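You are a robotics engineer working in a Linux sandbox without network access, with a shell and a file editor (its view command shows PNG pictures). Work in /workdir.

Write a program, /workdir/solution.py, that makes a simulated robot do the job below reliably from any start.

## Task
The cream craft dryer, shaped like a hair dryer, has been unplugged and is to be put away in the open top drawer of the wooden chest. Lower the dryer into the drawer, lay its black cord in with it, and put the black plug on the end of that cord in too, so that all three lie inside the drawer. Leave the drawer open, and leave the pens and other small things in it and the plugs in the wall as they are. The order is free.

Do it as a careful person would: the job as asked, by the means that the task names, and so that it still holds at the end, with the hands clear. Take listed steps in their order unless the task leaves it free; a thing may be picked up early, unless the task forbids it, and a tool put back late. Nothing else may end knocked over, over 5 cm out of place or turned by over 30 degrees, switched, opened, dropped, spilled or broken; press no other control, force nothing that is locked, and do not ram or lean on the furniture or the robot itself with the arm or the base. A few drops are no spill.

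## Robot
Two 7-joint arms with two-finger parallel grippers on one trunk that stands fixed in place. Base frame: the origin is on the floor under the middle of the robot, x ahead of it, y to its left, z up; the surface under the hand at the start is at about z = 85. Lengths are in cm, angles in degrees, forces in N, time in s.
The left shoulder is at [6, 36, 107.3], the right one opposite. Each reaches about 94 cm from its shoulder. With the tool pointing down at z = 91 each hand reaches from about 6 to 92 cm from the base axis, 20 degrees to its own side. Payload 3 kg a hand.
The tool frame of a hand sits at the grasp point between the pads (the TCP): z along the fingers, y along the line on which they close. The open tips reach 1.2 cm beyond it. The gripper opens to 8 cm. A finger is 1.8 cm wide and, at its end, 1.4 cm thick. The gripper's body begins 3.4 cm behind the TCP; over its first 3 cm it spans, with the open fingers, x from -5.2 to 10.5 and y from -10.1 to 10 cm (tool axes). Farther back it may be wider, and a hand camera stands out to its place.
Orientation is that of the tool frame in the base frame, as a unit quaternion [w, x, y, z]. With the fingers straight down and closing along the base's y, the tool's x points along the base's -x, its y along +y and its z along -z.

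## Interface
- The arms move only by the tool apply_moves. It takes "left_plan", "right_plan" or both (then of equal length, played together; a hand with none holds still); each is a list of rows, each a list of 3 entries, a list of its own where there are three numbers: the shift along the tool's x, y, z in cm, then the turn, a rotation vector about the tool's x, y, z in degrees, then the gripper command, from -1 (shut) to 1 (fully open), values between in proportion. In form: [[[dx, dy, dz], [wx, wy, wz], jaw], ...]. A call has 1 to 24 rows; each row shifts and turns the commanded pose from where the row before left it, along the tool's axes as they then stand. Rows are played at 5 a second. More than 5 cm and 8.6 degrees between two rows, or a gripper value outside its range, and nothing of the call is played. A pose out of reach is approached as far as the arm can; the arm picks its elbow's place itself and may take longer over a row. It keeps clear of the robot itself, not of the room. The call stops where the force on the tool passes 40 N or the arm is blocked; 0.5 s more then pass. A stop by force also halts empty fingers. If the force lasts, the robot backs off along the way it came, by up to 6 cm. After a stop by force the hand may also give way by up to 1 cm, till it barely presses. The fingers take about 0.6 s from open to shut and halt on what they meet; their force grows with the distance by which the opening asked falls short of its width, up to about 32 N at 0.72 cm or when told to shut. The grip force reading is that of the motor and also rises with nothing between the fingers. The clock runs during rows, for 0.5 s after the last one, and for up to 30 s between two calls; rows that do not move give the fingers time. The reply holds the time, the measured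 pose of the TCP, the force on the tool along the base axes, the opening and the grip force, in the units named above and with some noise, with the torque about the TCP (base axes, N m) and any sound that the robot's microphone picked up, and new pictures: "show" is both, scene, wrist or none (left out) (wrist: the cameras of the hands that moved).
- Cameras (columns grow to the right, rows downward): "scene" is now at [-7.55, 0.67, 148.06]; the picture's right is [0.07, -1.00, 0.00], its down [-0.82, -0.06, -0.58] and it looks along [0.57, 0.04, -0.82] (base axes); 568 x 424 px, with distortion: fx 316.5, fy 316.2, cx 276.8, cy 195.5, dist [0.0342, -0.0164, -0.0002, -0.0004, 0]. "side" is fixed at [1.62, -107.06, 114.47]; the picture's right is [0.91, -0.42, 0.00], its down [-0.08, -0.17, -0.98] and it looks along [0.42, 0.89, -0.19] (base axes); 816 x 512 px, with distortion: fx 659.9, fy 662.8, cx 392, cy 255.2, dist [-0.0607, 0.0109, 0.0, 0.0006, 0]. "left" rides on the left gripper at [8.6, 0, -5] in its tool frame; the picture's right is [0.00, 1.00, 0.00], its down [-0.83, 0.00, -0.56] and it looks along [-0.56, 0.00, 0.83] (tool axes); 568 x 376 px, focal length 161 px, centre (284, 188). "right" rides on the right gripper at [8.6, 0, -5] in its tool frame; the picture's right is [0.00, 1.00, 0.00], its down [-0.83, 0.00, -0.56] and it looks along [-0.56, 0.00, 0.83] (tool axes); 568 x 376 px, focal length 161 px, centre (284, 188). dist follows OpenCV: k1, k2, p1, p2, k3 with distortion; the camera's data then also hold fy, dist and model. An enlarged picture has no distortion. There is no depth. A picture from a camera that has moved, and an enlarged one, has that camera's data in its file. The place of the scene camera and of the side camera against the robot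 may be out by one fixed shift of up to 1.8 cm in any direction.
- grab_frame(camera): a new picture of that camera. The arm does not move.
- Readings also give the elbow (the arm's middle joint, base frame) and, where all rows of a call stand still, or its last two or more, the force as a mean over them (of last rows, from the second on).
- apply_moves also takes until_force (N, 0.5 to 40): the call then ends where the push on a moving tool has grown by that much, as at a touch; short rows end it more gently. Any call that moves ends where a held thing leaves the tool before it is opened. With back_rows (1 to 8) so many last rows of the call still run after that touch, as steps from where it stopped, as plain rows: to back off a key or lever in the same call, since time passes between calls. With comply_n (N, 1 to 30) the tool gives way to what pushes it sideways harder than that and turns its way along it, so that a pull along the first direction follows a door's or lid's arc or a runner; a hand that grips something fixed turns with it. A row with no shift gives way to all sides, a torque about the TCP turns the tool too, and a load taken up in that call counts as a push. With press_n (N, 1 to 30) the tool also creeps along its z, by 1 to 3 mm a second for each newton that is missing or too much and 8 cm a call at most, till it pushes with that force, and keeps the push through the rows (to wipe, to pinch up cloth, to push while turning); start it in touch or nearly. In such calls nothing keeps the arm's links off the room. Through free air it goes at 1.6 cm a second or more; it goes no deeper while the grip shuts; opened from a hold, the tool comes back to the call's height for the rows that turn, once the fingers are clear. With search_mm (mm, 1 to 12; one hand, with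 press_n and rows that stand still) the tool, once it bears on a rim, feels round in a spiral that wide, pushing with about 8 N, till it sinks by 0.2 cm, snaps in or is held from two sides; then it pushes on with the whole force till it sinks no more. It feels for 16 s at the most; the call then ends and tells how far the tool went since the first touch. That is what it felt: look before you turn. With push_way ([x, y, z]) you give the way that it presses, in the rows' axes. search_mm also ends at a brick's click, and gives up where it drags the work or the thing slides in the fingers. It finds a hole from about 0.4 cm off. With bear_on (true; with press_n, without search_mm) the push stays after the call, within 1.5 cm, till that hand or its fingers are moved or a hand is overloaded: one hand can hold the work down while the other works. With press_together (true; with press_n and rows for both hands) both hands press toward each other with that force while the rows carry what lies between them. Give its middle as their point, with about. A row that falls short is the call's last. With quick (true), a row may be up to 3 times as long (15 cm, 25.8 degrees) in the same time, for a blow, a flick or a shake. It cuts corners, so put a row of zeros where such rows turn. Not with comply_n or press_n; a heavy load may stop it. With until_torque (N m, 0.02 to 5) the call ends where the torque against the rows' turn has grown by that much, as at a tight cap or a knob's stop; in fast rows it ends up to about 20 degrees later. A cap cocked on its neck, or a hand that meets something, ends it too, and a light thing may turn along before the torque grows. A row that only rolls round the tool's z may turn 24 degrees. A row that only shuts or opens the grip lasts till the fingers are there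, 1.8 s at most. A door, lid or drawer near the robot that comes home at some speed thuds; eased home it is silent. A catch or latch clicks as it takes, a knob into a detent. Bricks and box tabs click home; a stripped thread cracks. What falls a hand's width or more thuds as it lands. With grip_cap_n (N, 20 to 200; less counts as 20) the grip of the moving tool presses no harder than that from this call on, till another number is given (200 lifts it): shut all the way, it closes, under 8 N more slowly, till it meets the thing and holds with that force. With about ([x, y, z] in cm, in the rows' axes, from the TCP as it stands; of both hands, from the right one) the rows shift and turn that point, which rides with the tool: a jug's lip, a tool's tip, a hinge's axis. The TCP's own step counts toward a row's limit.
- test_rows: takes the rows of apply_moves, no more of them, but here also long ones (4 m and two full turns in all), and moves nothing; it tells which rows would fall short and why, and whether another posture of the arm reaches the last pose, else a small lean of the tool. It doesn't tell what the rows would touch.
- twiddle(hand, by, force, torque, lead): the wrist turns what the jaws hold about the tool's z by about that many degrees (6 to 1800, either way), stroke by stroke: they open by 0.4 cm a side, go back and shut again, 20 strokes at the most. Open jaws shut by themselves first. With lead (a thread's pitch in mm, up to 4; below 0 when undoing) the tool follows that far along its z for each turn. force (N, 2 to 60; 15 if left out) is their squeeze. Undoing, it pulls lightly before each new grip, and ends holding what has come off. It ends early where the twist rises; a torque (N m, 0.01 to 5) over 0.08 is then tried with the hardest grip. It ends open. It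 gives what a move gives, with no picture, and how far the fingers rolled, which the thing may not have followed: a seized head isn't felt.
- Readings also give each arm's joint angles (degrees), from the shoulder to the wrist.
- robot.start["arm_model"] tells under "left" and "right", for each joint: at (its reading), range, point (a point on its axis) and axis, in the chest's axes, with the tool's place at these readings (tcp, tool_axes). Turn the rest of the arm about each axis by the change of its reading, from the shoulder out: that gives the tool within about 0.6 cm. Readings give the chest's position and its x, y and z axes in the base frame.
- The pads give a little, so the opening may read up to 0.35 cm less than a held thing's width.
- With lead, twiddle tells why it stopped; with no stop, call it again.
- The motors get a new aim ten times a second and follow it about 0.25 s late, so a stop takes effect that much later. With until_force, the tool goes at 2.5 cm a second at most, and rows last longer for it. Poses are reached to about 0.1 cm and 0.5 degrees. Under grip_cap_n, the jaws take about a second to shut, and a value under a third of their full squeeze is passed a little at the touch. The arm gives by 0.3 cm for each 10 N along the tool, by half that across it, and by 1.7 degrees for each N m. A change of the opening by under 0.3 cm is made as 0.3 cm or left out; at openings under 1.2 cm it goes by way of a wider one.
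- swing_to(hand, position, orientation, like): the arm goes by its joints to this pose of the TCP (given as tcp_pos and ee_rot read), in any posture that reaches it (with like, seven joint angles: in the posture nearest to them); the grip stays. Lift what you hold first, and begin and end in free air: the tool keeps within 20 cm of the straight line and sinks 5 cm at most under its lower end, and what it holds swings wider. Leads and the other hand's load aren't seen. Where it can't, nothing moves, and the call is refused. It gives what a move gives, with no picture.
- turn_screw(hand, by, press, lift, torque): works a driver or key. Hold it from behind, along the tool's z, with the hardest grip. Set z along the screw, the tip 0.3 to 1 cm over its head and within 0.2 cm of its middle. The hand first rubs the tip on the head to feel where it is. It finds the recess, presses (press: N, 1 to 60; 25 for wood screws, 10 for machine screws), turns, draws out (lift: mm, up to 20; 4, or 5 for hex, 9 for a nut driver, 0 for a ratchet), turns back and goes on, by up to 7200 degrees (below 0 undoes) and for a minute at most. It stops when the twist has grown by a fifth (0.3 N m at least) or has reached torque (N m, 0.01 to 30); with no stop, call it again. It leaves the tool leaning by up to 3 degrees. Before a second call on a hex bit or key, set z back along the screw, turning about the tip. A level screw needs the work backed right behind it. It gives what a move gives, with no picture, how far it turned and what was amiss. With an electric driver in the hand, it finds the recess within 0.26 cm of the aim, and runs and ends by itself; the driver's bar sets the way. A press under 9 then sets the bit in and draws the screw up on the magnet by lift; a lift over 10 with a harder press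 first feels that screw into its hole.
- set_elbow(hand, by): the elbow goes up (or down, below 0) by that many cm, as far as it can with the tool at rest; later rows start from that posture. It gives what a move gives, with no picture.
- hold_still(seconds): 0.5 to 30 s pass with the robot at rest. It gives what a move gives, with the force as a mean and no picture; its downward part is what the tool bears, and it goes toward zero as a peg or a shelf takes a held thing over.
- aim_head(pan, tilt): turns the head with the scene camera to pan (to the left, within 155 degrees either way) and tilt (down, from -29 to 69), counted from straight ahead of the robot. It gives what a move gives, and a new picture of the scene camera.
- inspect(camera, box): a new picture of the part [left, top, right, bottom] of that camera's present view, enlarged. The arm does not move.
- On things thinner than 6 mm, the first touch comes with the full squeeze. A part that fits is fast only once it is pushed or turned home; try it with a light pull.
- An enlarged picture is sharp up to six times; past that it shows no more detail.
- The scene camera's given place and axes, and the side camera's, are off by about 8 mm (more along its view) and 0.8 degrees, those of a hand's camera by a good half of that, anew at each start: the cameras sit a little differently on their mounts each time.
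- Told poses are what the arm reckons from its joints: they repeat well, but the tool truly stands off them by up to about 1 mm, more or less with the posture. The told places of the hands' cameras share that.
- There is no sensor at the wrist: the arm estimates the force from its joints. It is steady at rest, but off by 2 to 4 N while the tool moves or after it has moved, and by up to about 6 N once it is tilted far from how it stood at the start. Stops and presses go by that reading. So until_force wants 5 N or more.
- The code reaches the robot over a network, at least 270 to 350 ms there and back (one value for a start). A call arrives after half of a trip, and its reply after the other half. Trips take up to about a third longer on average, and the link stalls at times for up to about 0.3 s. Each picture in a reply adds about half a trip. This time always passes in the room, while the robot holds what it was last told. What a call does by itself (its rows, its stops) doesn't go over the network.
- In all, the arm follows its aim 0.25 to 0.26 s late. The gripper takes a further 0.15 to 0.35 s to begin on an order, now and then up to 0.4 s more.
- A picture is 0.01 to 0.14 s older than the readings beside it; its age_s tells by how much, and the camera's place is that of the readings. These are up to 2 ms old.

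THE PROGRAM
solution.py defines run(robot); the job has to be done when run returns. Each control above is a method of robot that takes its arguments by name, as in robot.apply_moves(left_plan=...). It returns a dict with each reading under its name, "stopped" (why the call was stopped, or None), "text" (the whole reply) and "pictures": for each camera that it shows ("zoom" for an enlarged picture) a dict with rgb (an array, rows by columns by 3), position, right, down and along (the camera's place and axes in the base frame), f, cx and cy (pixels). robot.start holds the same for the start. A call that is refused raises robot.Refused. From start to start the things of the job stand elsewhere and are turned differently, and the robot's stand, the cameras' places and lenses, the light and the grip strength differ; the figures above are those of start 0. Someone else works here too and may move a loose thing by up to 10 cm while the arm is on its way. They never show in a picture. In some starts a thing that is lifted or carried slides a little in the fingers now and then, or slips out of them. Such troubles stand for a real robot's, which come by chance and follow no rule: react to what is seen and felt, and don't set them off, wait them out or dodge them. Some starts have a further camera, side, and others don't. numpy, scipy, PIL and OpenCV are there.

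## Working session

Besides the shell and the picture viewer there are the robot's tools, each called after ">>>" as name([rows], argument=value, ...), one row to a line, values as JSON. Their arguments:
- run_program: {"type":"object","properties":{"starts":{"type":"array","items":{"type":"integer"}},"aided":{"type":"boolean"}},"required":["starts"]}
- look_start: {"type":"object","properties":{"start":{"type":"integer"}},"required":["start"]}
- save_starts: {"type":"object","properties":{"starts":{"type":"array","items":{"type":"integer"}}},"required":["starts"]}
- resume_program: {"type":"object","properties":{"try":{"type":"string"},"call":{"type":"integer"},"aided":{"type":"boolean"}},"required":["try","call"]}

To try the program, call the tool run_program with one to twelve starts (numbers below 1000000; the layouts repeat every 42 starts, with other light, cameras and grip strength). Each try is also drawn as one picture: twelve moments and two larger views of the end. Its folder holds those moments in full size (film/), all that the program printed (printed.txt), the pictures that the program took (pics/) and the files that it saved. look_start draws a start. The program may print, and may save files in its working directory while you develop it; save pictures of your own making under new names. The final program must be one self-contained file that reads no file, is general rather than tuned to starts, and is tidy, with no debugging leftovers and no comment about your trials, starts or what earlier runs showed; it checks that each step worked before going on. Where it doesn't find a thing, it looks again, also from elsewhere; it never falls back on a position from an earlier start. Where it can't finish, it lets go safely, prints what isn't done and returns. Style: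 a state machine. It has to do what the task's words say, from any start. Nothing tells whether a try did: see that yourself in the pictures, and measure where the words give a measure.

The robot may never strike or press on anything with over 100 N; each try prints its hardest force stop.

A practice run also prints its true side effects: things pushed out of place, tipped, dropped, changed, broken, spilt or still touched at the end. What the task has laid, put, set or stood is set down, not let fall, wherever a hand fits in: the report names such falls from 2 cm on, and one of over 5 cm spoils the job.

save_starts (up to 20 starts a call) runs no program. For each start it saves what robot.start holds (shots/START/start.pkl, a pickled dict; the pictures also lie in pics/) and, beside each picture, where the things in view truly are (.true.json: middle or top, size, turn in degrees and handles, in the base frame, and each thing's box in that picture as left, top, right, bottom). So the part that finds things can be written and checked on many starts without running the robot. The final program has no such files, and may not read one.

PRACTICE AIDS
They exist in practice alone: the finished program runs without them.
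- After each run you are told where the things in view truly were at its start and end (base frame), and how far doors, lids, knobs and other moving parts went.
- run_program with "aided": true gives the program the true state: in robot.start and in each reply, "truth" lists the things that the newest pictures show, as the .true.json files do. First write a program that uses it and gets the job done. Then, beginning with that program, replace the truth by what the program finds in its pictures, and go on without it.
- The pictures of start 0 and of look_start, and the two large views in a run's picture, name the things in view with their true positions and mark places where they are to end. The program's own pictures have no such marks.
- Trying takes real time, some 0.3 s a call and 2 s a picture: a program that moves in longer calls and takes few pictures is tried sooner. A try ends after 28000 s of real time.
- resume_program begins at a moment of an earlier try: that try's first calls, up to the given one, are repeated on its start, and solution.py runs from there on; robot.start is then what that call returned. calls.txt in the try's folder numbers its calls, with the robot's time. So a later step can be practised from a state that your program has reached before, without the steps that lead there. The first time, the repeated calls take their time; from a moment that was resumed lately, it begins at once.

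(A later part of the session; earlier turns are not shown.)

```bash
cd /workdir; mkdir -p dev; cat > dev/tab.py <<'E'
import pickle, json, glob
for s in range(40):
    d=pickle.load(open(f'shots/{s}/start.pkl','rb'))
    T={}
    for f in glob.glob(f'shots/{s}/pics/*.true.json'):
        for t in json.load(open(f))['things']: T[t['name']]=t
    g=lambda n,k: T.get(n,{}).get(k)
    print(s,'dryer',g('craft dryer','centre'),g('craft dryer','yaw'),g('craft dryer','tilt'),g('craft dryer','size'),'sw',g('dryer switch','centre'),'| plug',g('craft dryer plug','centre'),g('craft dryer plug','yaw'),g('craft dryer plug','tilt'),g('craft dryer plug','size'))
    dr=[t for n,t in T.items() if 'drawer' in n]
    print('    drawer',[(t['name'][:22],t.get('top'),t.get('size'),t.get('yaw')) for t in dr],'box',g('light box','centre'),g('light box','yaw'),'L',d['left_tcp_pos'],'R',d['right_tcp_pos'],list(d['pictures']), d['head pan, tilt'])
    print('    ',sorted(set(T)-{'craft dryer','craft dryer plug','light box','dryer switch','craft dryer cord','light box power button'}))
E
python3 dev/tab.py
```

```text
0 dryer [77.5, -15.1, 90.9] 0.0 0 [15.0, 17.7, 7.4] sw [73.8, -17.8, 91.5] | plug [56.4, 14.1, 87.1] 18.0 3 [3.6, 4.0, 4.3]
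    drawer [('top craft chest drawer', [49.2, 10.0, 63.6], [78.7, 40.4], -90.0)] box [77.8, -8.0, 86.1] -90.0 L [57.36, 25.63, 109.98] R [56.37, -25.83, 104.14] ['scene', 'right', 'left', 'side'] [4.3, 54.8]
     ['desk fan', 'desk fan speed dial', 'desk fan vanes', 'desk lamp', 'desk lamp switch', 'eraser', 'highlighter', 'rubber stamp', 'top craft chest drawer inside']
1 dryer [82.5, -5.1, 90.9] 0.0 0 [15.0, 17.7, 7.4] sw [78.8, -7.8, 91.5] | plug [77.6, 32.4, 86.9] 21.0 29 [3.6, 4.0, 4.3]
    drawer [('top craft chest drawer', [54.2, 20.0, 63.6], [78.7, 40.4], -90.0)] box [82.8, 2.0, 86.1] -90.0 L [44.6, 35.65, 113.38] R [65.07, -15.3, 106.88] ['scene', 'right', 'left', 'side'] [8.2, 53.1]
     ['desk fan', 'desk fan speed dial', 'desk fan vanes', 'eraser', 'light box cord', 'light box plug', 'rubber stamp', 'top craft chest drawer inside']
2 dryer [82.5, -15.1, 90.9] 0.0 0 [15.0, 17.7, 7.4] sw [78.8, -17.8, 91.5] | plug [78.8, 23.9, 86.9] 99.0 29 [3.6, 4.0, 4.3]
    drawer [('top craft chest drawer', [54.2, 10.0, 63.6], [78.7, 40.4], -90.0), ('top craft chest drawer', None, None, None)] box [82.8, -8.0, 86.1] -90.0 L [62.99, 27.7, 105.32] R [60.41, -16.61, 107.41] ['scene', 'right', 'left', 'side'] [3.9, 40.9]
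     ['art brush', 'desk lamp', 'desk lamp switch', 'eraser', 'highlighter', 'rubber stamp', 'top craft chest drawer', 'top craft chest drawer inside']
3 dryer [77.5, -10.1, 90.9] 0.0 0 [15.0, 17.7, 7.4] sw [73.8, -12.8, 91.5] | plug [58.6, 25.4, 87.0] 161.0 20 [3.6, 4.0, 4.3]
    drawer [('top craft chest drawer', [49.2, 15.0, 63.6], [78.7, 40.4], -90.0)] box [77.8, -3.0, 86.1] -90.0 L [54.03, 37.55, 105.44] R [60.67, -15.01, 104.02] ['scene', 'right', 'left', 'side'] [9.7, 51.3]
     ['desk lamp', 'desk lamp switch', 'eraser', 'highlighter', 'light box cord', 'light box plug', 'pencil', 'rubber stamp', 'top craft chest drawer inside']
4 dryer [77.5, -5.1, 90.9] 0.0 0 [15.0, 17.7, 7.4] sw [73.8, -7.8, 91.5] | plug [56.4, 33.6, 86.9] -14.0 28 [3.6, 4.0, 4.3]
    drawer [('top craft chest drawer', [49.2, 20.0, 63.6], [78.7, 40.4], -90.0)] box [77.8, 2.0, 86.1] -90.0 L [46.63, 28.0, 113.02] R [61.79, -15.89, 109.62] ['scene', 'right', 'left', 'side'] [24.3, 57.2]
     ['desk fan', 'desk fan speed dial', 'desk fan vanes', 'light box cord', 'light box plug', 'rubber stamp', 'top craft chest drawer inside']
5 dryer [77.5, -10.1, 90.9] 0.0 0 [15.0, 17.7, 7.4] sw [73.8, -12.8, 91.5] | plug [59.8, 24.8, 87.1] 165.0 17 [3.6, 4.0, 4.3]
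    drawer [('top craft chest drawer', [49.2, 15.0, 63.6], [78.7, 40.4], -90.0), ('top craft chest drawer', None, None, None)] box [77.8, -3.0, 86.1] -90.0 L [49.41, 33.54, 108.25] R [68.17, -13.55, 112.84] ['scene', 'right', 'left', 'side'] [12.5, 53.1]
     ['desk fan vanes', 'desk lamp', 'desk lamp switch', 'light box cord', 'light box plug', 'rubber stamp', 'top craft chest drawer', 'top craft chest drawer inside']
6 dryer [77.5, -10.1, 90.9] 0.0 0 [15.0, 17.7, 7.4] sw [73.8, -12.8, 91.5] | plug [84.7, 28.4, 86.9] 86.0 30 [3.6, 4.0, 4.3]
    drawer [('top craft chest drawer', [49.2, 15.0, 63.6], [78.7, 40.4], -90.0)] box [77.8, -3.0, 86.1] -90.0 L [60.42, 28.32, 108.82] R [66.92, -14.42, 106.42] ['scene', 'right', 'left', 'side'] [7.5, 51.8]
     ['desk fan speed dial', 'desk fan vanes', 'desk lamp', 'desk lamp cord', 'desk lamp plug', 'desk lamp switch', 'light box cord', 'light box plug', 'rubber stamp', 'top craft chest drawer inside']
7 dryer [77.5, -10.1, 90.9] 0.0 0 [15.0, 17.7, 7.4] sw None | plug [56.8, 37.1, 86.6] -114.0 45 [3.6, 4.0, 4.3]
    drawer [('top craft chest drawer', [49.2, 15.0, 63.6], [78.7, 40.4], -90.0)] box [77.8, -3.0, 86.1] -90.0 L [58.76, 27.62, 110.25] R [40.26, -60.3, 108.07] ['scene', 'right', 'left', 'side'] [3.8, 53.3]
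     ['desk fan speed dial', 'desk fan vanes', 'desk lamp', 'rubber stamp', 'top craft chest drawer inside']
8 dryer [77.5, -10.1, 90.9] 0.0 0 [15.0, 17.7, 7.4] sw [73.8, -12.8, 91.5] | plug [74.5, 26.5, 86.9] 138.0 28 [3.6, 4.0, 4.3]
    drawer [('top craft chest drawer', [49.2, 15.0, 63.6], [78.7, 40.4], -90.0)] box [77.8, -3.0, 86.1] -90.0 L [45.51, 26.12, 114.62] R [54.54, -17.8, 104.45] ['scene', 'right', 'left', 'side'] [17.2, 49.1]
     ['eraser', 'highlighter', 'rubber stamp', 'top craft chest drawer inside']
9 dryer [77.5, -10.1, 90.9] 0.0 0 [15.0, 17.7, 7.4] sw [73.8, -12.8, 91.5] | plug [76.8, 26.2, 87.0] -1.0 26 [3.6, 4.0, 4.3]
    drawer [('top craft chest drawer', [49.2, 15.0, 63.6], [78.7, 40.4], -90.0)] box [77.8, -3.0, 86.1] -90.0 L [54.85, 35.79, 113.7] R [61.26, -11.78, 114.0] ['scene', 'right', 'left', 'side'] [12.8, 46.6]
     ['desk lamp', 'desk lamp switch', 'light box plug', 'rubber stamp', 'top craft chest drawer inside']
10 dryer [82.5, -10.1, 90.9] 0.0 0 [15.0, 17.7, 7.4] sw None | plug [62.1, 28.8, 86.6] -113.0 45 [3.6, 4.0, 4.3]
    drawer [('top craft chest drawer', [54.2, 15.0, 63.6], [78.7, 40.4], -90.0), ('top craft chest drawer', None, None, None)] box None None L [52.55, 24.02, 106.57] R [39.93, -60.63, 104.48] ['scene', 'right', 'left', 'side'] [5.8, 58.0]
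     ['art brush', 'desk lamp', 'marker pen', 'rubber stamp', 'top craft chest drawer', 'top craft chest drawer inside']
11 dryer [77.5, -10.1, 90.9] 0.0 0 [15.0, 17.7, 7.4] sw [73.8, -12.8, 91.5] | plug [63.1, 28.6, 86.9] -91.0 27 [3.6, 4.0, 4.3]
    drawer [('top craft chest drawer', [49.2, 15.0, 63.6], [78.7, 40.4], -90.0)] box [77.8, -3.0, 86.1] -90.0 L [49.02, 27.31, 113.67] R [59.45, -13.19, 114.3] ['scene', 'right', 'left', 'side'] [8.9, 49.2]
     ['desk lamp', 'rubber stamp', 'top craft chest drawer inside']
12 dryer [82.5, -10.1, 90.9] 0.0 0 [15.0, 17.7, 7.4] sw None | plug [69.9, 27.6, 87.1] -139.0 18 [3.6, 4.0, 4.3]
    drawer [('top craft chest drawer', [54.2, 15.0, 63.6], [78.7, 40.4], -90.0), ('top craft chest drawer', None, None, None)] box None None L [45.91, 28.64, 108.29] R [40.08, -60.6, 106.51] ['scene', 'right', 'left', 'side'] [12.3, 52.6]
     ['rubber stamp', 'top craft chest drawer', 'top craft chest drawer inside']
13 dryer [77.5, -15.1, 90.9] 0.0 0 [15.0, 17.7, 7.4] sw [73.8, -17.8, 91.5] | plug [87.2, 27.3, 86.9] 89.0 30 [3.6, 4.0, 4.3]
    drawer [('top craft chest drawer', [49.2, 10.0, 63.6], [78.7, 40.4], -90.0), ('top craft chest drawer', None, None, None)] box [77.8, -8.0, 86.1] -90.0 L [53.71, 26.36, 105.31] R [52.08, -21.84, 110.78] ['scene', 'right', 'left', 'side'] [0.2, 49.0]
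     ['art brush', 'desk lamp', 'eraser', 'pencil', 'rubber stamp', 'top craft chest drawer', 'top craft chest drawer inside']
14 dryer [77.5, -15.1, 90.9] 0.0 0 [15.0, 17.7, 7.4] sw [73.8, -17.8, 91.5] | plug [58.3, 14.9, 87.0] 169.0 22 [3.6, 4.0, 4.3]
    drawer [('top craft chest drawer', [49.2, 10.0, 63.6], [78.7, 40.4], -90.0)] box [77.8, -8.0, 86.1] -90.0 L [53.25, 24.85, 109.57] R [52.12, -13.98, 111.12] ['scene', 'right', 'left', 'side'] [16.3, 54.5]
     ['desk lamp', 'desk lamp switch', 'rubber stamp', 'top craft chest drawer inside']
15 dryer [77.5, -10.1, 90.9] 0.0 0 [15.0, 17.7, 7.4] sw [73.8, -12.8, 91.5] | plug [75.7, 29.9, 87.1] -114.0 6 [3.6, 4.0, 4.3]
    drawer [('top craft chest drawer', [49.2, 15.0, 63.6], [78.7, 40.4], -90.0)] box [77.8, -3.0, 86.1] -90.0 L [54.17, 39.47, 104.91] R [52.63, -18.02, 112.64] ['scene', 'right', 'left', 'side'] [5.1, 54.4]
     ['art brush', 'desk lamp', 'eraser', 'pencil', 'rubber stamp', 'top craft chest drawer inside']
16 dryer [77.5, -10.1, 90.9] 0.0 0 [15.0, 17.7, 7.4] sw [73.8, -12.8, 91.5] | plug [84.2, 28.1, 86.8] 77.0 88 [3.6, 4.0, 4.3]
    drawer [('top craft chest drawer', [49.2, 15.0, 63.6], [78.7, 40.4], -90.0)] box [77.8, -3.0, 86.1] -90.0 L [52.73, 34.16, 109.83] R [53.91, -20.45, 109.4] ['scene', 'right', 'left', 'side'] [3.0, 46.2]
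     ['desk fan vanes', 'desk lamp', 'desk lamp switch', 'rubber stamp', 'top craft chest drawer inside']
17 dryer [77.5, -10.1, 90.9] 0.0 0 [15.0, 17.7, 7.4] sw [73.8, -12.8, 91.5] | plug [57.7, 34.9, 86.9] 141.0 28 [3.6, 4.0, 4.3]
    drawer [('top craft chest drawer', [49.2, 15.0, 63.6], [78.7, 40.4], -90.0), ('top craft chest drawer', None, None, None)] box [77.8, -3.0, 86.1] -90.0 L [52.28, 33.34, 104.26] R [62.76, -16.85, 113.79] ['scene', 'right', 'left', 'side'] [14.3, 52.6]
     ['art brush', 'desk fan vanes', 'desk lamp', 'desk lamp switch', 'eraser', 'light box plug', 'pencil', 'rubber stamp', 'top craft chest drawer', 'top craft chest drawer inside']
18 dryer [77.5, -10.1, 90.9] 0.0 0 [15.0, 17.7, 7.4] sw [73.8, -12.8, 91.5] | plug [72.1, 29.9, 87.1] 2.0 18 [3.6, 4.0, 4.3]
    drawer [('top craft chest drawer', [49.2, 15.0, 63.6], [78.7, 40.4], -90.0)] box [77.8, -3.0, 86.1] -90.0 L [58.66, 37.8, 110.09] R [55.13, -19.72, 104.96] ['scene', 'right', 'left', 'side'] [12.7, 51.7]
     ['desk fan speed dial', 'desk fan vanes', 'desk lamp', 'desk lamp switch', 'eraser', 'rubber stamp', 'top craft chest drawer inside']
19 dryer [77.5, -5.1, 90.9] 0.0 0 [15.0, 17.7, 7.4] sw [73.8, -7.8, 91.5] | plug [86.8, 34.9, 87.1] -102.0 4 [3.6, 4.0, 4.3]
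    drawer [('top craft chest drawer', [49.2, 20.0, 63.6], [78.7, 40.4], -90.0), ('top craft chest drawer', None, None, None)] box [77.8, 2.0, 86.1] -90.0 L [47.89, 39.19, 106.51] R [60.96, -11.86, 104.67] ['scene', 'right', 'left', 'side'] [16.9, 47.2]
     ['desk fan vanes', 'desk lamp', 'eraser', 'highlighter', 'light box cord', 'light box plug', 'pencil', 'rubber stamp', 'top craft chest drawer', 'top craft chest drawer inside']
20 dryer [77.5, -15.1, 90.9] 0.0 0 [15.0, 17.7, 7.4] sw [73.8, -17.8, 91.5] | plug [74.4, 26.6, 87.0] -169.0 28 [3.6, 4.0, 4.3]
    drawer [('top craft chest drawer', [49.2, 10.0, 63.6], [78.7, 40.4], -90.0), ('top craft chest drawer', None, None, None)] box [77.8, -8.0, 86.1] -90.0 L [49.35, 20.09, 108.75] R [62.83, -23.17, 107.58] ['scene', 'right', 'left', 'side'] [9.6, 51.4]
     ['desk fan', 'desk fan speed dial', 'desk fan vanes', 'desk lamp', 'light box cord', 'light box plug', 'rubber stamp', 'top craft chest drawer', 'top craft chest drawer inside']
21 dryer [77.5, -15.1, 90.9] 0.0 0 [15.0, 17.7, 7.4] sw [73.8, -17.8, 91.5] | plug [74.8, 24.0, 87.1] -26.0 1 [3.6, 4.0, 4.3]
    drawer [('top craft chest drawer', [49.2, 10.0, 63.6], [78.7, 40.4], -90.0)] box [77.8, -8.0, 86.1] -90.0 L [51.16, 27.94, 113.28] R [56.77, -24.86, 108.4] ['scene', 'right', 'left', 'side'] [7.9, 55.5]
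     ['desk fan speed dial', 'desk fan vanes', 'desk lamp', 'rubber stamp', 'top craft chest drawer inside']
22 dryer [77.5, -10.1, 90.9] 0.0 0 [15.0, 17.7, 7.4] sw [73.8, -12.8, 91.5] | plug [56.7, 14.2, 86.9] -171.0 28 [3.6, 4.0, 4.3]
    drawer [('top craft chest drawer', [49.2, 15.0, 63.6], [78.7, 40.4], -90.0)] box [77.8, -3.0, 86.1] -90.0 L [50.38, 32.6, 110.02] R [60.63, -12.76, 108.89] ['scene', 'right', 'left', 'side'] [23.1, 47.6]
     ['desk lamp', 'desk lamp switch', 'light box cord', 'light box plug', 'rubber stamp', 'top craft chest drawer inside']
23 dryer [77.5, -15.1, 90.9] 0.0 0 [15.0, 17.7, 7.4] sw [73.8, -17.8, 91.5] | plug [67.8, 26.6, 87.1] -11.0 0 [3.6, 4.0, 4.3]
    drawer [('top craft chest drawer', [49.2, 10.0, 63.6], [78.7, 40.4], -90.0)] box [77.8, -8.0, 86.1] -90.0 L [56.06, 28.79, 105.15] R [61.73, -21.23, 105.96] ['scene', 'right', 'left', 'side'] [17.3, 49.0]
     ['art brush', 'desk fan vanes', 'desk lamp', 'desk lamp switch', 'eraser', 'light box cord', 'light box plug', 'rubber stamp', 'top craft chest drawer inside']
24 dryer [82.5, -15.1, 90.9] 0.0 0 [15.0, 17.7, 7.4] sw [78.8, -17.8, 91.5] | plug [84.3, 18.1, 87.0] 169.0 30 [3.6, 4.0, 4.3]
    drawer [('top craft chest drawer', [54.2, 10.0, 63.6], [78.7, 40.4], -90.0), ('top craft chest drawer', None, None, None)] box [82.8, -8.0, 86.1] -90.0 L [49.95, 18.24, 110.38] R [57.37, -15.71, 110.99] ['scene', 'right', 'left', 'side'] [5.5, 46.5]
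     ['rubber stamp', 'top craft chest drawer', 'top craft chest drawer inside']
25 dryer [77.5, -10.1, 90.9] 0.0 0 [15.0, 17.7, 7.4] sw [73.8, -12.8, 91.5] | plug [72.6, 27.1, 87.0] -169.0 29 [3.6, 4.0, 4.3]
    drawer [('top craft chest drawer', [49.2, 15.0, 63.6], [78.7, 40.4], -90.0)] box [77.8, -3.0, 86.1] -90.0 L [45.06, 26.17, 114.08] R [63.06, -15.11, 105.31] ['scene', 'right', 'left', 'side'] [9.4, 49.7]
     ['desk fan speed dial', 'desk fan vanes', 'eraser', 'highlighter', 'light box cord', 'light box plug', 'rubber stamp', 'top craft chest drawer inside']
26 dryer [77.5, -15.1, 90.9] 0.0 0 [15.0, 17.7, 7.4] sw None | plug [83.5, 25.8, 86.9] 158.0 29 [3.6, 4.0, 4.3]
    drawer [('top craft chest drawer', [49.2, 10.0, 63.6], [78.7, 40.4], -90.0), ('top craft chest drawer', None, None, None)] box None None L [52.49, 23.09, 108.65] R [38.06, -63.09, 106.53] ['scene', 'right', 'left', 'side'] [1.4, 49.4]
     ['desk fan speed dial', 'desk fan vanes', 'desk lamp', 'desk lamp switch', 'rubber stamp', 'top craft chest drawer', 'top craft chest drawer inside']
27 dryer [77.5, -5.1, 90.9] 0.0 0 [15.0, 17.7, 7.4] sw None | plug [59.9, 41.6, 86.9] 92.0 28 [3.6, 4.0, 4.3]
    drawer [('top craft chest drawer', [49.2, 20.0, 63.6], [78.7, 40.4], -90.0)] box None None L [50.09, 36.8, 109.18] R [42.14, -57.33, 104.4] ['scene', 'right', 'left', 'side'] [15.9, 48.1]
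     ['desk fan', 'desk fan speed dial', 'desk fan vanes', 'desk lamp', 'paint palette', 'rubber stamp', 'top craft chest drawer inside']
28 dryer [77.5, -10.1, 90.9] 0.0 0 [15.0, 17.7, 7.4] sw [73.8, -12.8, 91.5] | plug [66.9, 32.5, 87.1] -147.0 12 [3.6, 4.0, 4.3]
    drawer [('top craft chest drawer', [49.2, 15.0, 63.6], [78.7, 40.4], -90.0)] box [77.8, -3.0, 86.1] -90.0 L [46.56, 34.12, 109.31] R [58.77, -18.63, 108.35] ['scene', 'right', 'left', 'side'] [9.7, 47.9]
     ['desk fan speed dial', 'desk fan vanes', 'desk lamp', 'light box plug', 'rubber stamp', 'top craft chest drawer inside']
29 dryer [77.5, -5.1, 90.9] 0.0 0 [15.0, 17.7, 7.4] sw None | plug [63.8, 31.7, 87.0] -155.0 19 [3.6, 4.0, 4.3]
    drawer [('top craft chest drawer', [49.2, 20.0, 63.6], [78.7, 40.4], -90.0)] box None None L [49.69, 39.07, 110.13] R [42.19, -57.32, 110.75] ['scene', 'right', 'left', 'side'] [11.1, 58.6]
     ['desk fan speed dial', 'desk fan vanes', 'desk lamp', 'rubber stamp', 'top craft chest drawer inside']
30 dryer [77.5, -15.1, 90.9] 0.0 0 [15.0, 17.7, 7.4] sw [73.8, -17.8, 91.5] | plug [57.2, 29.4, 87.2] -149.0 98 [3.6, 4.0, 4.3]
    drawer [('top craft chest drawer', [49.2, 10.0, 63.6], [78.7, 40.4], -90.0)] box [77.8, -8.0, 86.1] -90.0 L [43.55, 21.25, 114.06] R [53.68, -25.31, 108.14] ['scene', 'right', 'left', 'side'] [14.1, 54.5]
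     ['desk fan vanes', 'eraser', 'rubber stamp', 'top craft chest drawer inside']
31 dryer [82.5, -10.1, 90.9] 0.0 0 [15.0, 17.7, 7.4] sw [78.8, -12.8, 91.5] | plug [90.4, 30.8, 87.0] -171.0 27 [3.6, 4.0, 4.3]
    drawer [('top craft chest drawer', [54.2, 15.0, 63.6], [78.7, 40.4], -90.0)] box [82.8, -3.0, 86.1] -90.0 L [56.47, 37.62, 110.5] R [58.7, -13.18, 111.76] ['scene', 'right', 'left', 'side'] [15.4, 51.8]
     ['desk lamp', 'desk lamp switch', 'rubber stamp', 'top craft chest drawer inside']
32 dryer [77.5, -10.1, 90.9] 0.0 0 [15.0, 17.7, 7.4] sw [73.8, -12.8, 91.5] | plug [62.7, 22.0, 87.1] 61.0 3 [3.6, 4.0, 4.3]
    drawer [('top craft chest drawer', [49.2, 15.0, 63.6], [78.7, 40.4], -90.0)] box [77.8, -3.0, 86.1] -90.0 L [45.48, 28.05, 112.93] R [50.49, -17.81, 107.02] ['scene', 'right', 'left', 'side'] [18.2, 52.5]
     ['eraser', 'rubber stamp', 'top craft chest drawer inside']
33 dryer [77.5, -15.1, 90.9] 0.0 0 [15.0, 17.7, 7.4] sw [73.8, -17.8, 91.5] | plug [57.8, 0.6, 87.1] 26.0 2 [3.6, 4.0, 4.3]
    drawer [('top craft chest drawer', [49.2, 10.0, 63.6], [78.7, 40.4], -90.0), ('top craft chest drawer', None, None, None)] box [77.8, -8.0, 86.1] -90.0 L [44.75, 18.74, 106.34] R [57.19, -25.85, 106.83] ['scene', 'right', 'left', 'side'] [13.1, 49.8]
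     ['desk fan', 'desk fan speed dial', 'desk fan vanes', 'eraser', 'marker pen', 'pencil', 'rubber stamp', 'top craft chest drawer', 'top craft chest drawer inside']
34 dryer [77.5, -15.1, 90.9] 0.0 0 [15.0, 17.7, 7.4] sw [73.8, -17.8, 91.5] | plug [71.1, 22.9, 86.9] 119.0 28 [3.6, 4.0, 4.3]
    drawer [('top craft chest drawer', [49.2, 10.0, 63.6], [78.7, 40.4], -90.0)] box [77.8, -8.0, 86.1] -90.0 L [61.67, 25.13, 111.43] R [52.43, -22.89, 105.78] ['scene', 'right', 'left', 'side'] [13.7, 56.0]
     ['desk lamp', 'desk lamp cord', 'desk lamp plug', 'desk lamp switch', 'eraser', 'rubber stamp', 'top craft chest drawer inside']
35 dryer [77.5, -15.1, 90.9] 0.0 0 [15.0, 17.7, 7.4] sw [73.8, -17.8, 91.5] | plug [73.8, 28.3, 86.9] 168.0 27 [3.6, 4.0, 4.3]
    drawer [('top craft chest drawer', [49.2, 10.0, 63.6], [78.7, 40.4], -90.0), ('top craft chest drawer', None, None, None)] box [77.8, -8.0, 86.1] -90.0 L [42.93, 22.6, 109.17] R [51.01, -20.02, 113.48] ['scene', 'right', 'left', 'side'] [-1.4, 51.1]
     ['rubber stamp', 'top craft chest drawer', 'top craft chest drawer inside']
36 dryer [82.5, -5.1, 90.9] 0.0 0 [15.0, 17.7, 7.4] sw [78.8, -7.8, 91.5] | plug [89.5, 36.4, 87.0] 146.0 23 [3.6, 4.0, 4.3]
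    drawer [('top craft chest drawer', [54.2, 20.0, 63.6], [78.7, 40.4], -90.0), ('top craft chest drawer', None, None, None)] box [82.8, 2.0, 86.1] -90.0 L [51.21, 30.23, 108.94] R [68.92, -11.26, 103.81] ['scene', 'right', 'left', 'side'] [7.9, 49.9]
     ['desk fan', 'desk fan speed dial', 'desk fan vanes', 'eraser', 'highlighter', 'light box cord', 'light box plug', 'rubber stamp', 'top craft chest drawer', 'top craft chest drawer inside']
37 dryer [82.5, -10.1, 90.9] 0.0 0 [15.0, 17.7, 7.4] sw [78.8, -12.8, 91.5] | plug [69.0, 28.7, 87.1] 39.0 1 [3.6, 4.0, 4.3]
    drawer [('top craft chest drawer', [54.2, 15.0, 63.6], [78.7, 40.4], -90.0), ('top craft chest drawer', None, None, None)] box [82.8, -3.0, 86.1] -90.0 L [55.54, 28.15, 105.06] R [56.9, -21.57, 111.8] ['scene', 'right', 'left', 'side'] [4.7, 56.4]
     ['art brush', 'desk fan vanes', 'desk lamp', 'marker pen', 'pencil', 'rubber stamp', 'top craft chest drawer', 'top craft chest drawer inside']
38 dryer [77.5, -5.1, 90.9] 0.0 0 [15.0, 17.7, 7.4] sw None | plug [83.6, 30.3, 87.1] -20.0 2 [3.6, 4.0, 4.3]
    drawer [('top craft chest drawer', [49.2, 20.0, 63.6], [78.7, 40.4], -90.0)] box None None L [52.23, 32.64, 110.26] R [42.18, -57.35, 105.86] ['scene', 'right', 'left', 'side'] [4.0, 49.1]
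     ['desk fan', 'desk fan speed dial', 'desk fan vanes', 'desk lamp', 'paint palette', 'rubber stamp', 'top craft chest drawer inside']
39 dryer [77.5, -10.1, 90.9] 0.0 0 [15.0, 17.7, 7.4] sw [73.8, -12.8, 91.5] | plug [79.3, 27.9, 86.9] 146.0 28 [3.6, 4.0, 4.3]
    drawer [('top craft chest drawer', [49.2, 15.0, 63.6], [78.7, 40.4], -90.0)] box [77.8, -3.0, 86.1] -90.0 L [52.37, 33.92, 113.64] R [62.94, -18.78, 108.51] ['scene', 'right', 'left', 'side'] [4.3, 49.0]
     ['desk fan', 'desk fan speed dial', 'desk fan vanes', 'desk lamp', 'desk lamp switch', 'light box cord', 'light box plug', 'rubber stamp', 'top craft chest drawer inside']
```

```bash
cd /workdir; cat > dev/mont.py <<'E'
import pickle, sys, numpy as np, cv2
cam=sys.argv[1]; starts=eval(sys.argv[2]); out=sys.argv[3]; cols=int(sys.argv[4]) if len(sys.argv)>4 else 3
ims=[]
for s in starts:
    d=pickle.load(open(f'shots/{s}/start.pkl','rb'))
    im=d['pictures'][cam]['rgb'][:,:,::-1].copy()
    if cam=='scene': im=im[:320]
    cv2.putText(im,str(s),(5,20),0,0.7,(0,0,255),2)
    ims.append(im)
while len(ims)%cols: ims.append(ims[0]*0)
cv2.imwrite(out,np.vstack([np.hstack(ims[i:i+cols]) for i in range(0,len(ims),cols)]))
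E
python3 dev/mont.py scene "range(12)" dev/m0.png; python3 dev/mont.py scene "range(12,24)" dev/m1.png;  python3 dev/mont.py scene "range(24,36)" dev/m2.png
```

```text
(no output)
```

View /workdir/dev/m0.png

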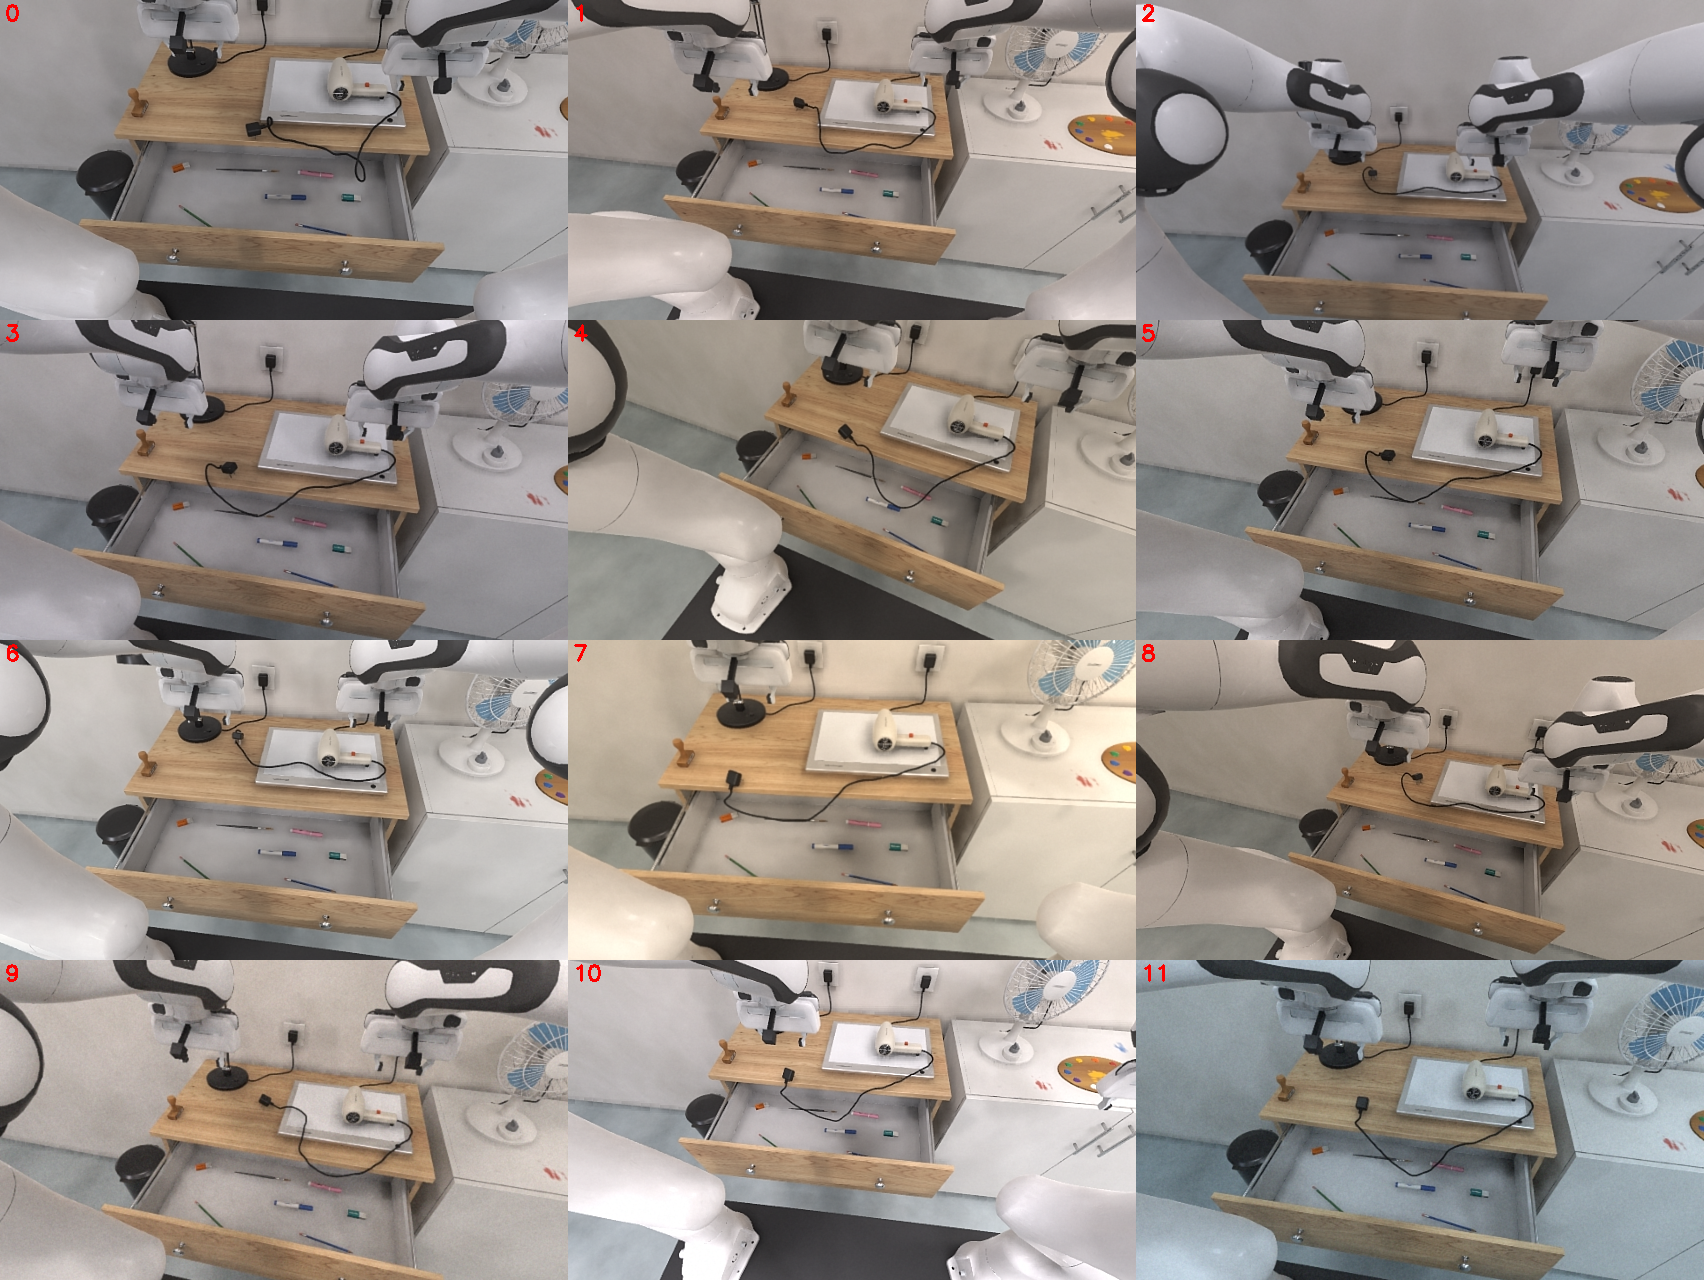

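View /workdir/dev/m1.png

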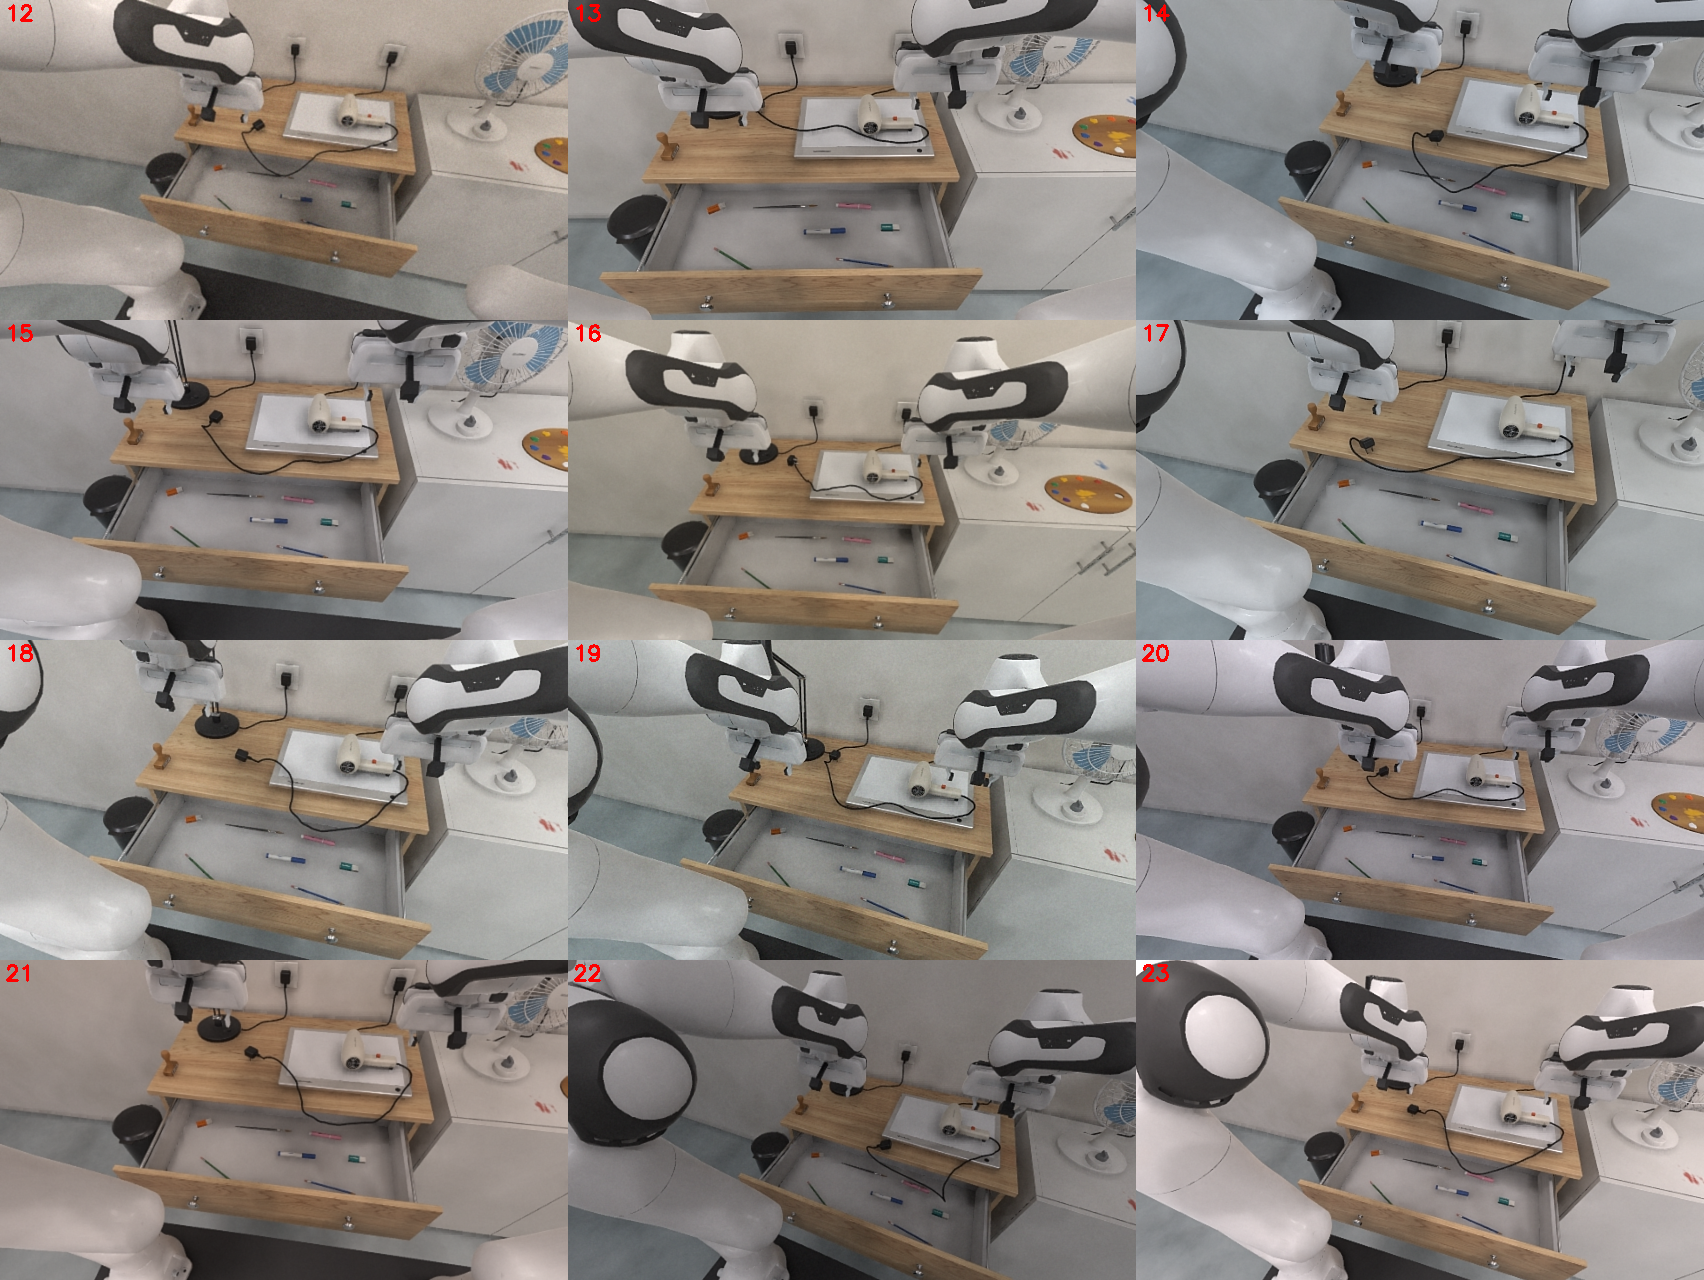

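```bash
cd /workdir; cat > dev/base.py <<'E'
import numpy as np, cv2, pickle, os, time
from scipy.spatial.transform import Rotation as Rot
def quat2R(q): return Rot.from_quat([q[1],q[2],q[3],q[0]]).as_matrix()
def down(yaw=0., tilt=0.):
    return Rot.from_euler('z',yaw,degrees=True).as_matrix()@Rot.from_euler('y',tilt,degrees=True).as_matrix()@np.diag([-1.,1,-1])
class R:
    def __init__(s,robot):
        s.r=robot; s.last=robot.start; s.jaw={h:(1. if robot.start[h+'_width']>7 else -1.) for h in('left','right')}
        s.cmd={h:s.pose(h) for h in('left','right')}; s.n=0
    def pose(s,h): return np.array(s.last[h+'_tcp_pos']),quat2R(s.last[h+'_ee_rot'])
    def go(s,left=None,right=None,step=4.,turn=8.,minrows=1,**kw):
        T={h:t for h,t in(('left',left),('right',right)) if t is not None}
        n=minrows
        for h,t in T.items():
            p,Q=s.cmd[h]
            n=max(n,int(np.ceil(np.linalg.norm(np.array(t[0])-p)/step)),int(np.ceil(np.degrees(Rot.from_matrix(Q.T@t[1]).magnitude())/turn)))
        plans={}
        for h,t in T.items():
            p,Q=s.cmd[h]; d=(np.array(t[0])-p)/n; w=Rot.from_matrix(Q.T@t[1]).as_rotvec()/n
            if len(t)>2: s.jaw[h]=t[2]
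            rows=[]
            for i in range(n):
                rows.append([(Q.T@d).tolist(),np.degrees(w).tolist(),s.jaw[h]]); Q=Q@Rot.from_rotvec(w).as_matrix()
            plans[h]=rows; s.cmd[h]=(np.array(t[0],float),t[1])
        for i in range(0,n,24):
            s.last=s.r.apply_moves(**{h+'_plan':r[i:i+24] for h,r in plans.items()},**kw)
            if s.last['stopped']:
                print('STOPPED',s.last['stopped'])
                for h in T: s.cmd[h]=s.pose(h)
                break
        return s.last
    def brief(s,tag=''):
        l=s.last
        print(tag,'t',l['t'],*[f"{h[0]}:{l[h+'_tcp_pos']} F{l[h+'_ft_force']} M{l[h+'_moment']} w{l[h+'_width']} g{l[h+'_finger_force']}" for h in('left','right')])
def project(pic,P):
    d=np.asarray(P,float)-pic['position']; z=d@pic['along']
    return np.stack([pic['cx']+pic['f']*(d@pic['right'])/z,pic['cy']+pic.get('fy',pic['f'])*(d@pic['down'])/z],-1)
E
cat dev/base.py > solution.py; cat >> solution.py <<'E'
def run(robot):
    print(os.getcwd(), os.listdir('.'), os.path.exists('/workdir/dev/base.py'), [a for a in dir(robot) if a[0]!='_'])
    r=R(robot)
    T={t['name']:t for t in robot.start['truth']} if isinstance(robot.start['truth'],list) else robot.start['truth']
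    print(list(T))
    d=np.array(T['craft dryer']['centre']); p=np.array(T['craft dryer plug']['centre'])
    o=r.go(left=(p+[-3,0,16],down()),right=(d+[-6,-8,14],down()),show='both')
    print(o['text']); print(o.keys())
    for h,c,w in(('left',p,45),('right',d,100)):
        u,v=project(o['pictures'][h],c)
        z=robot.inspect(camera=h,box=[int(u-w),int(v-w*.75),int(u+w),int(v+w*.75)])
        print(z['text'],z.keys(),{k:(a if k!='rgb' else a.shape) for k,a in z['pictures']['zoom'].items()})
    for c,w in((p,50),(d,80)):
        u,v=project(robot.start['pictures']['side'],c)
        z=robot.inspect(camera='side',box=[int(u-w),int(v-w*.75),int(u+w),int(v+w*.75)])
    z=robot.inspect(camera='side',box=[180,200,600,512])
    z=robot.inspect(camera='scene',box=[80,20,460,290])
    print(z['text'],{k:(a if k!='rgb' else a.shape) for k,a in z['pictures']['zoom'].items()})
E
```

```text
(no output)
```

>>> run_program(starts=[0], aided=true)

```text
start 0: the program ran to its end; ended at 6 s after 7 calls; force stops 0; side effects: none; picture: runs/003_start0/film.png
truly, at the start (base frame, cm): craft dryer middle [77.5, -15.1, 90.9], turned 0.0 degrees; top craft chest drawer inside top [49.2, 10.0, 63.6], turned -90.0 degrees; craft dryer cord middle [58.2, -11.3, 84.8]; craft dryer plug middle [56.4, 14.1, 87.1], turned 18.0 degrees; light box power button middle [63.8, -24.5, 87.2], slid to -0.0 (shut 0.0, open 0.2); dryer switch middle [73.8, -17.8, 91.5], slid to 0.0 (shut 0.0, open 1.4); light box middle [77.8, -8.0, 86.1], turned -90.0 degrees; rubber stamp middle [65.0, 50.0, 88.9], turned 0.0 degrees; desk lamp middle [80.9, 40.0, 107.8], turned -90.0 degrees; desk lamp switch middle [88.1, 35.3, 87.2], slid to -0.0 (shut 0.0, open 0.2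); eraser middle [51.9, -17.1, 64.1], turned -91.0 degrees; desk fan vanes middle [81.1, -59.0, 111.5], turned to 0.0 degrees (shut 0.0, open 180.0); desk fan speed dial middle [78.3, -59.0, 89.7], turned to 0.0 degrees (shut 0.0, open 120.0); desk fan middle [85.3, -59.0, 104.9], turned -90.0 degrees; highlighter middle [61.1, -5.3, 64.4], turned -95.0 degrees
truly, at the end (base frame, cm): craft dryer middle [77.5, -15.1, 90.9], turned 0.0 degrees; top craft chest drawer inside top [49.2, 10.0, 63.6], turned -90.0 degrees; craft dryer cord middle [58.2, -11.3, 84.8]; craft dryer plug middle [56.4, 14.1, 87.1], turned 18.0 degrees; dryer switch middle [73.8, -17.8, 91.5], slid to 0.0 (shut 0.0, open 1.4); light box power button middle [63.8, -24.5, 87.2], slid to -0.0 (shut 0.0, open 0.2); light box middle [77.8, -8.0, 86.1], turned -90.0 degrees; light box plug middle [103.8, -24.0, 100.0], turned -90.0 degrees; light box cord middle [100.0, -19.0, 87.8]; top craft chest drawer middle [42.5, 10.0, 68.1], slid to 30.0 (shut 0.0, open 39.3); desk fan vanes middle [81.1, -59.0, 111.5], turned to 0.0 degrees (shut 0.0, open 180.0); desk fan middle [85.3, -59.0, 104.9], turned -90.0 degrees; desk fan speed dial middle [78.3, -59.0, 89.7], turned to 0.0 degrees (shut 0.0, open 120.0); art brush middle [61.3, 18.5, 64.0], turned -89.0 degrees; marker pen middle [50.4, 4.4, 64.5], turned -88.0 degrees; rubber stamp middle [65.0, 50.0, 88.9], turned 0.0 degrees
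truly, parts that move: light box power button slides from 0 (shut) to 2 (open) mm: -0 at the start, -0 to -0 on the way, -0 at the end; dryer switch slides from 0 (shut) to 14 (open) mm: 0 at the start, 0 to 0 on the way, 0 at the end; desk lamp switch slides from 0 (shut) to 2 (open) mm: -0 at the start, -0 to -0 on the way, -0 at the end; desk fan vanes turns from 0 (shut) to 180 (open) degrees: 0 at the start, 0 to 0 on the way, 0 at the end; desk fan speed dial turns from 0 (shut) to 120 (open) degrees: 0 at the start, 0 to 0 on the way, 0 at the end; top craft chest drawer slides from 0 (shut) to 393 (open) mm: 300 at the start, 300 to 300 on the way, 300 at the end
aser', 'desk fan vanes', 'desk fan speed dial', 'desk fan', 'highlighter']
t: 2.4
left_tcp_pos: [53.36, 14.11, 103.09]
left_ee_rot: [0.0, 0.0, 1.0, 0.0]
left_ft_force: [1.8, -0.4, -0.5]
left_moment: [0.1, 0.15, -0.02]
left_width: 8.02
left_finger_force: 0.0
left_joint angles: [13.0, -1.9, 11.7, 126.9, 0.5, 54.9, 24.4]
left_elbow: [12.49, 32.81, 139.11]
right_tcp_pos: [71.49, -23.09, 105.01]
right_ee_rot: [0.0, 0.0, 1.0, 0.0]
right_ft_force: [0.4, 1.0, 1.0]
right_moment: [-0.01, -0.22, -0.17]
right_width: 8.02
right_finger_force: 0.1
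right_joint angles: [7.0, 22.0, 5.0, 91.6, -2.0, 66.5, 12.3]
right_elbow: [25.19, -32.92, 133.5]
left joints allow a turn about the tool's z of: [230.0, -90.0]
right joints allow a turn about the tool's z of: [110.0, -230.0]
chest position: [0.0, -0.0, 107.31]
chest axes: [[1.0, 0.0, 0.0], [0.0, 1.0, 0.0], [0.0, 0.0, 1.0]]
head pan, tilt: [4.3, 54.8]
dict_keys(['stopped', 'text', 't', 'left_tcp_pos', 'left_ee_rot', 'left_ft_force', 'left_moment', 'left_width', 'left_finger_force', 'left_joint angles', 'left_elbow', 'right_tcp_pos', 'right_ee_rot', 'right_ft_force', 'right_moment', 'right_width', 'right_finger_force', 'right_joint angles', 'right_elbow', "left joints allow a turn about the tool's z of", "right joints allow a turn about the tool's z of", 'chest position', 'chest axes', 'head pan, tilt', 'truth', 'pictures'])
5.53 times; it has an f, cx and cy of its own dict_keys(['stopped', 'text', '5.53 times; it has an f, cx and cy of its own', 'truth', 'pictures']) {'position': array([ 44.84,  14.18, 108.23]), 'right': array([ 0.0013,  1.    , -0.0018]), 'down': array([ 8.272e-01, -1.000e-04,  5.620e-01]), 'along': array([ 0.562 , -0.0021, -0.8272]), 'f': 891.8, 'cx': 289.5, 'cy': 276.5, 'age_s': 0.047, 'rgb': (376, 568, 3)}
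2.51 times; it has an f, cx and cy of its own dict_keys(['stopped', 'text', '2.51 times; it has an f, cx and cy of its own', 'truth', 'pictures']) {'position': array([ 62.85, -23.06, 110.02]), 'right': array([ 0.0013,  1.    , -0.0015]), 'down': array([ 8.275e-01, -2.000e-04,  5.614e-01]), 'along': array([ 0.5614, -0.002 , -0.8275]), 'f': 404.3, 'cx': 151.1, 'cy': 165.4, 'age_s': 0.039, 'rgb': (376, 568, 3)}
1.51 times; it has an f, cx and cy of its own {'position': array([ -7.56,   0.67, 148.06]), 'right': array([ 0.075 , -0.9972,  0.    ]), 'down': array([-0.8151, -0.0613, -0.5761]), 'along': array([ 0.5745,  0.0432, -0.8174]), 'f': 478.1, 'cx': 293.7, 'cy': 270.7, 'age_s': 0.032, 'rgb': (421, 568, 3)}
```

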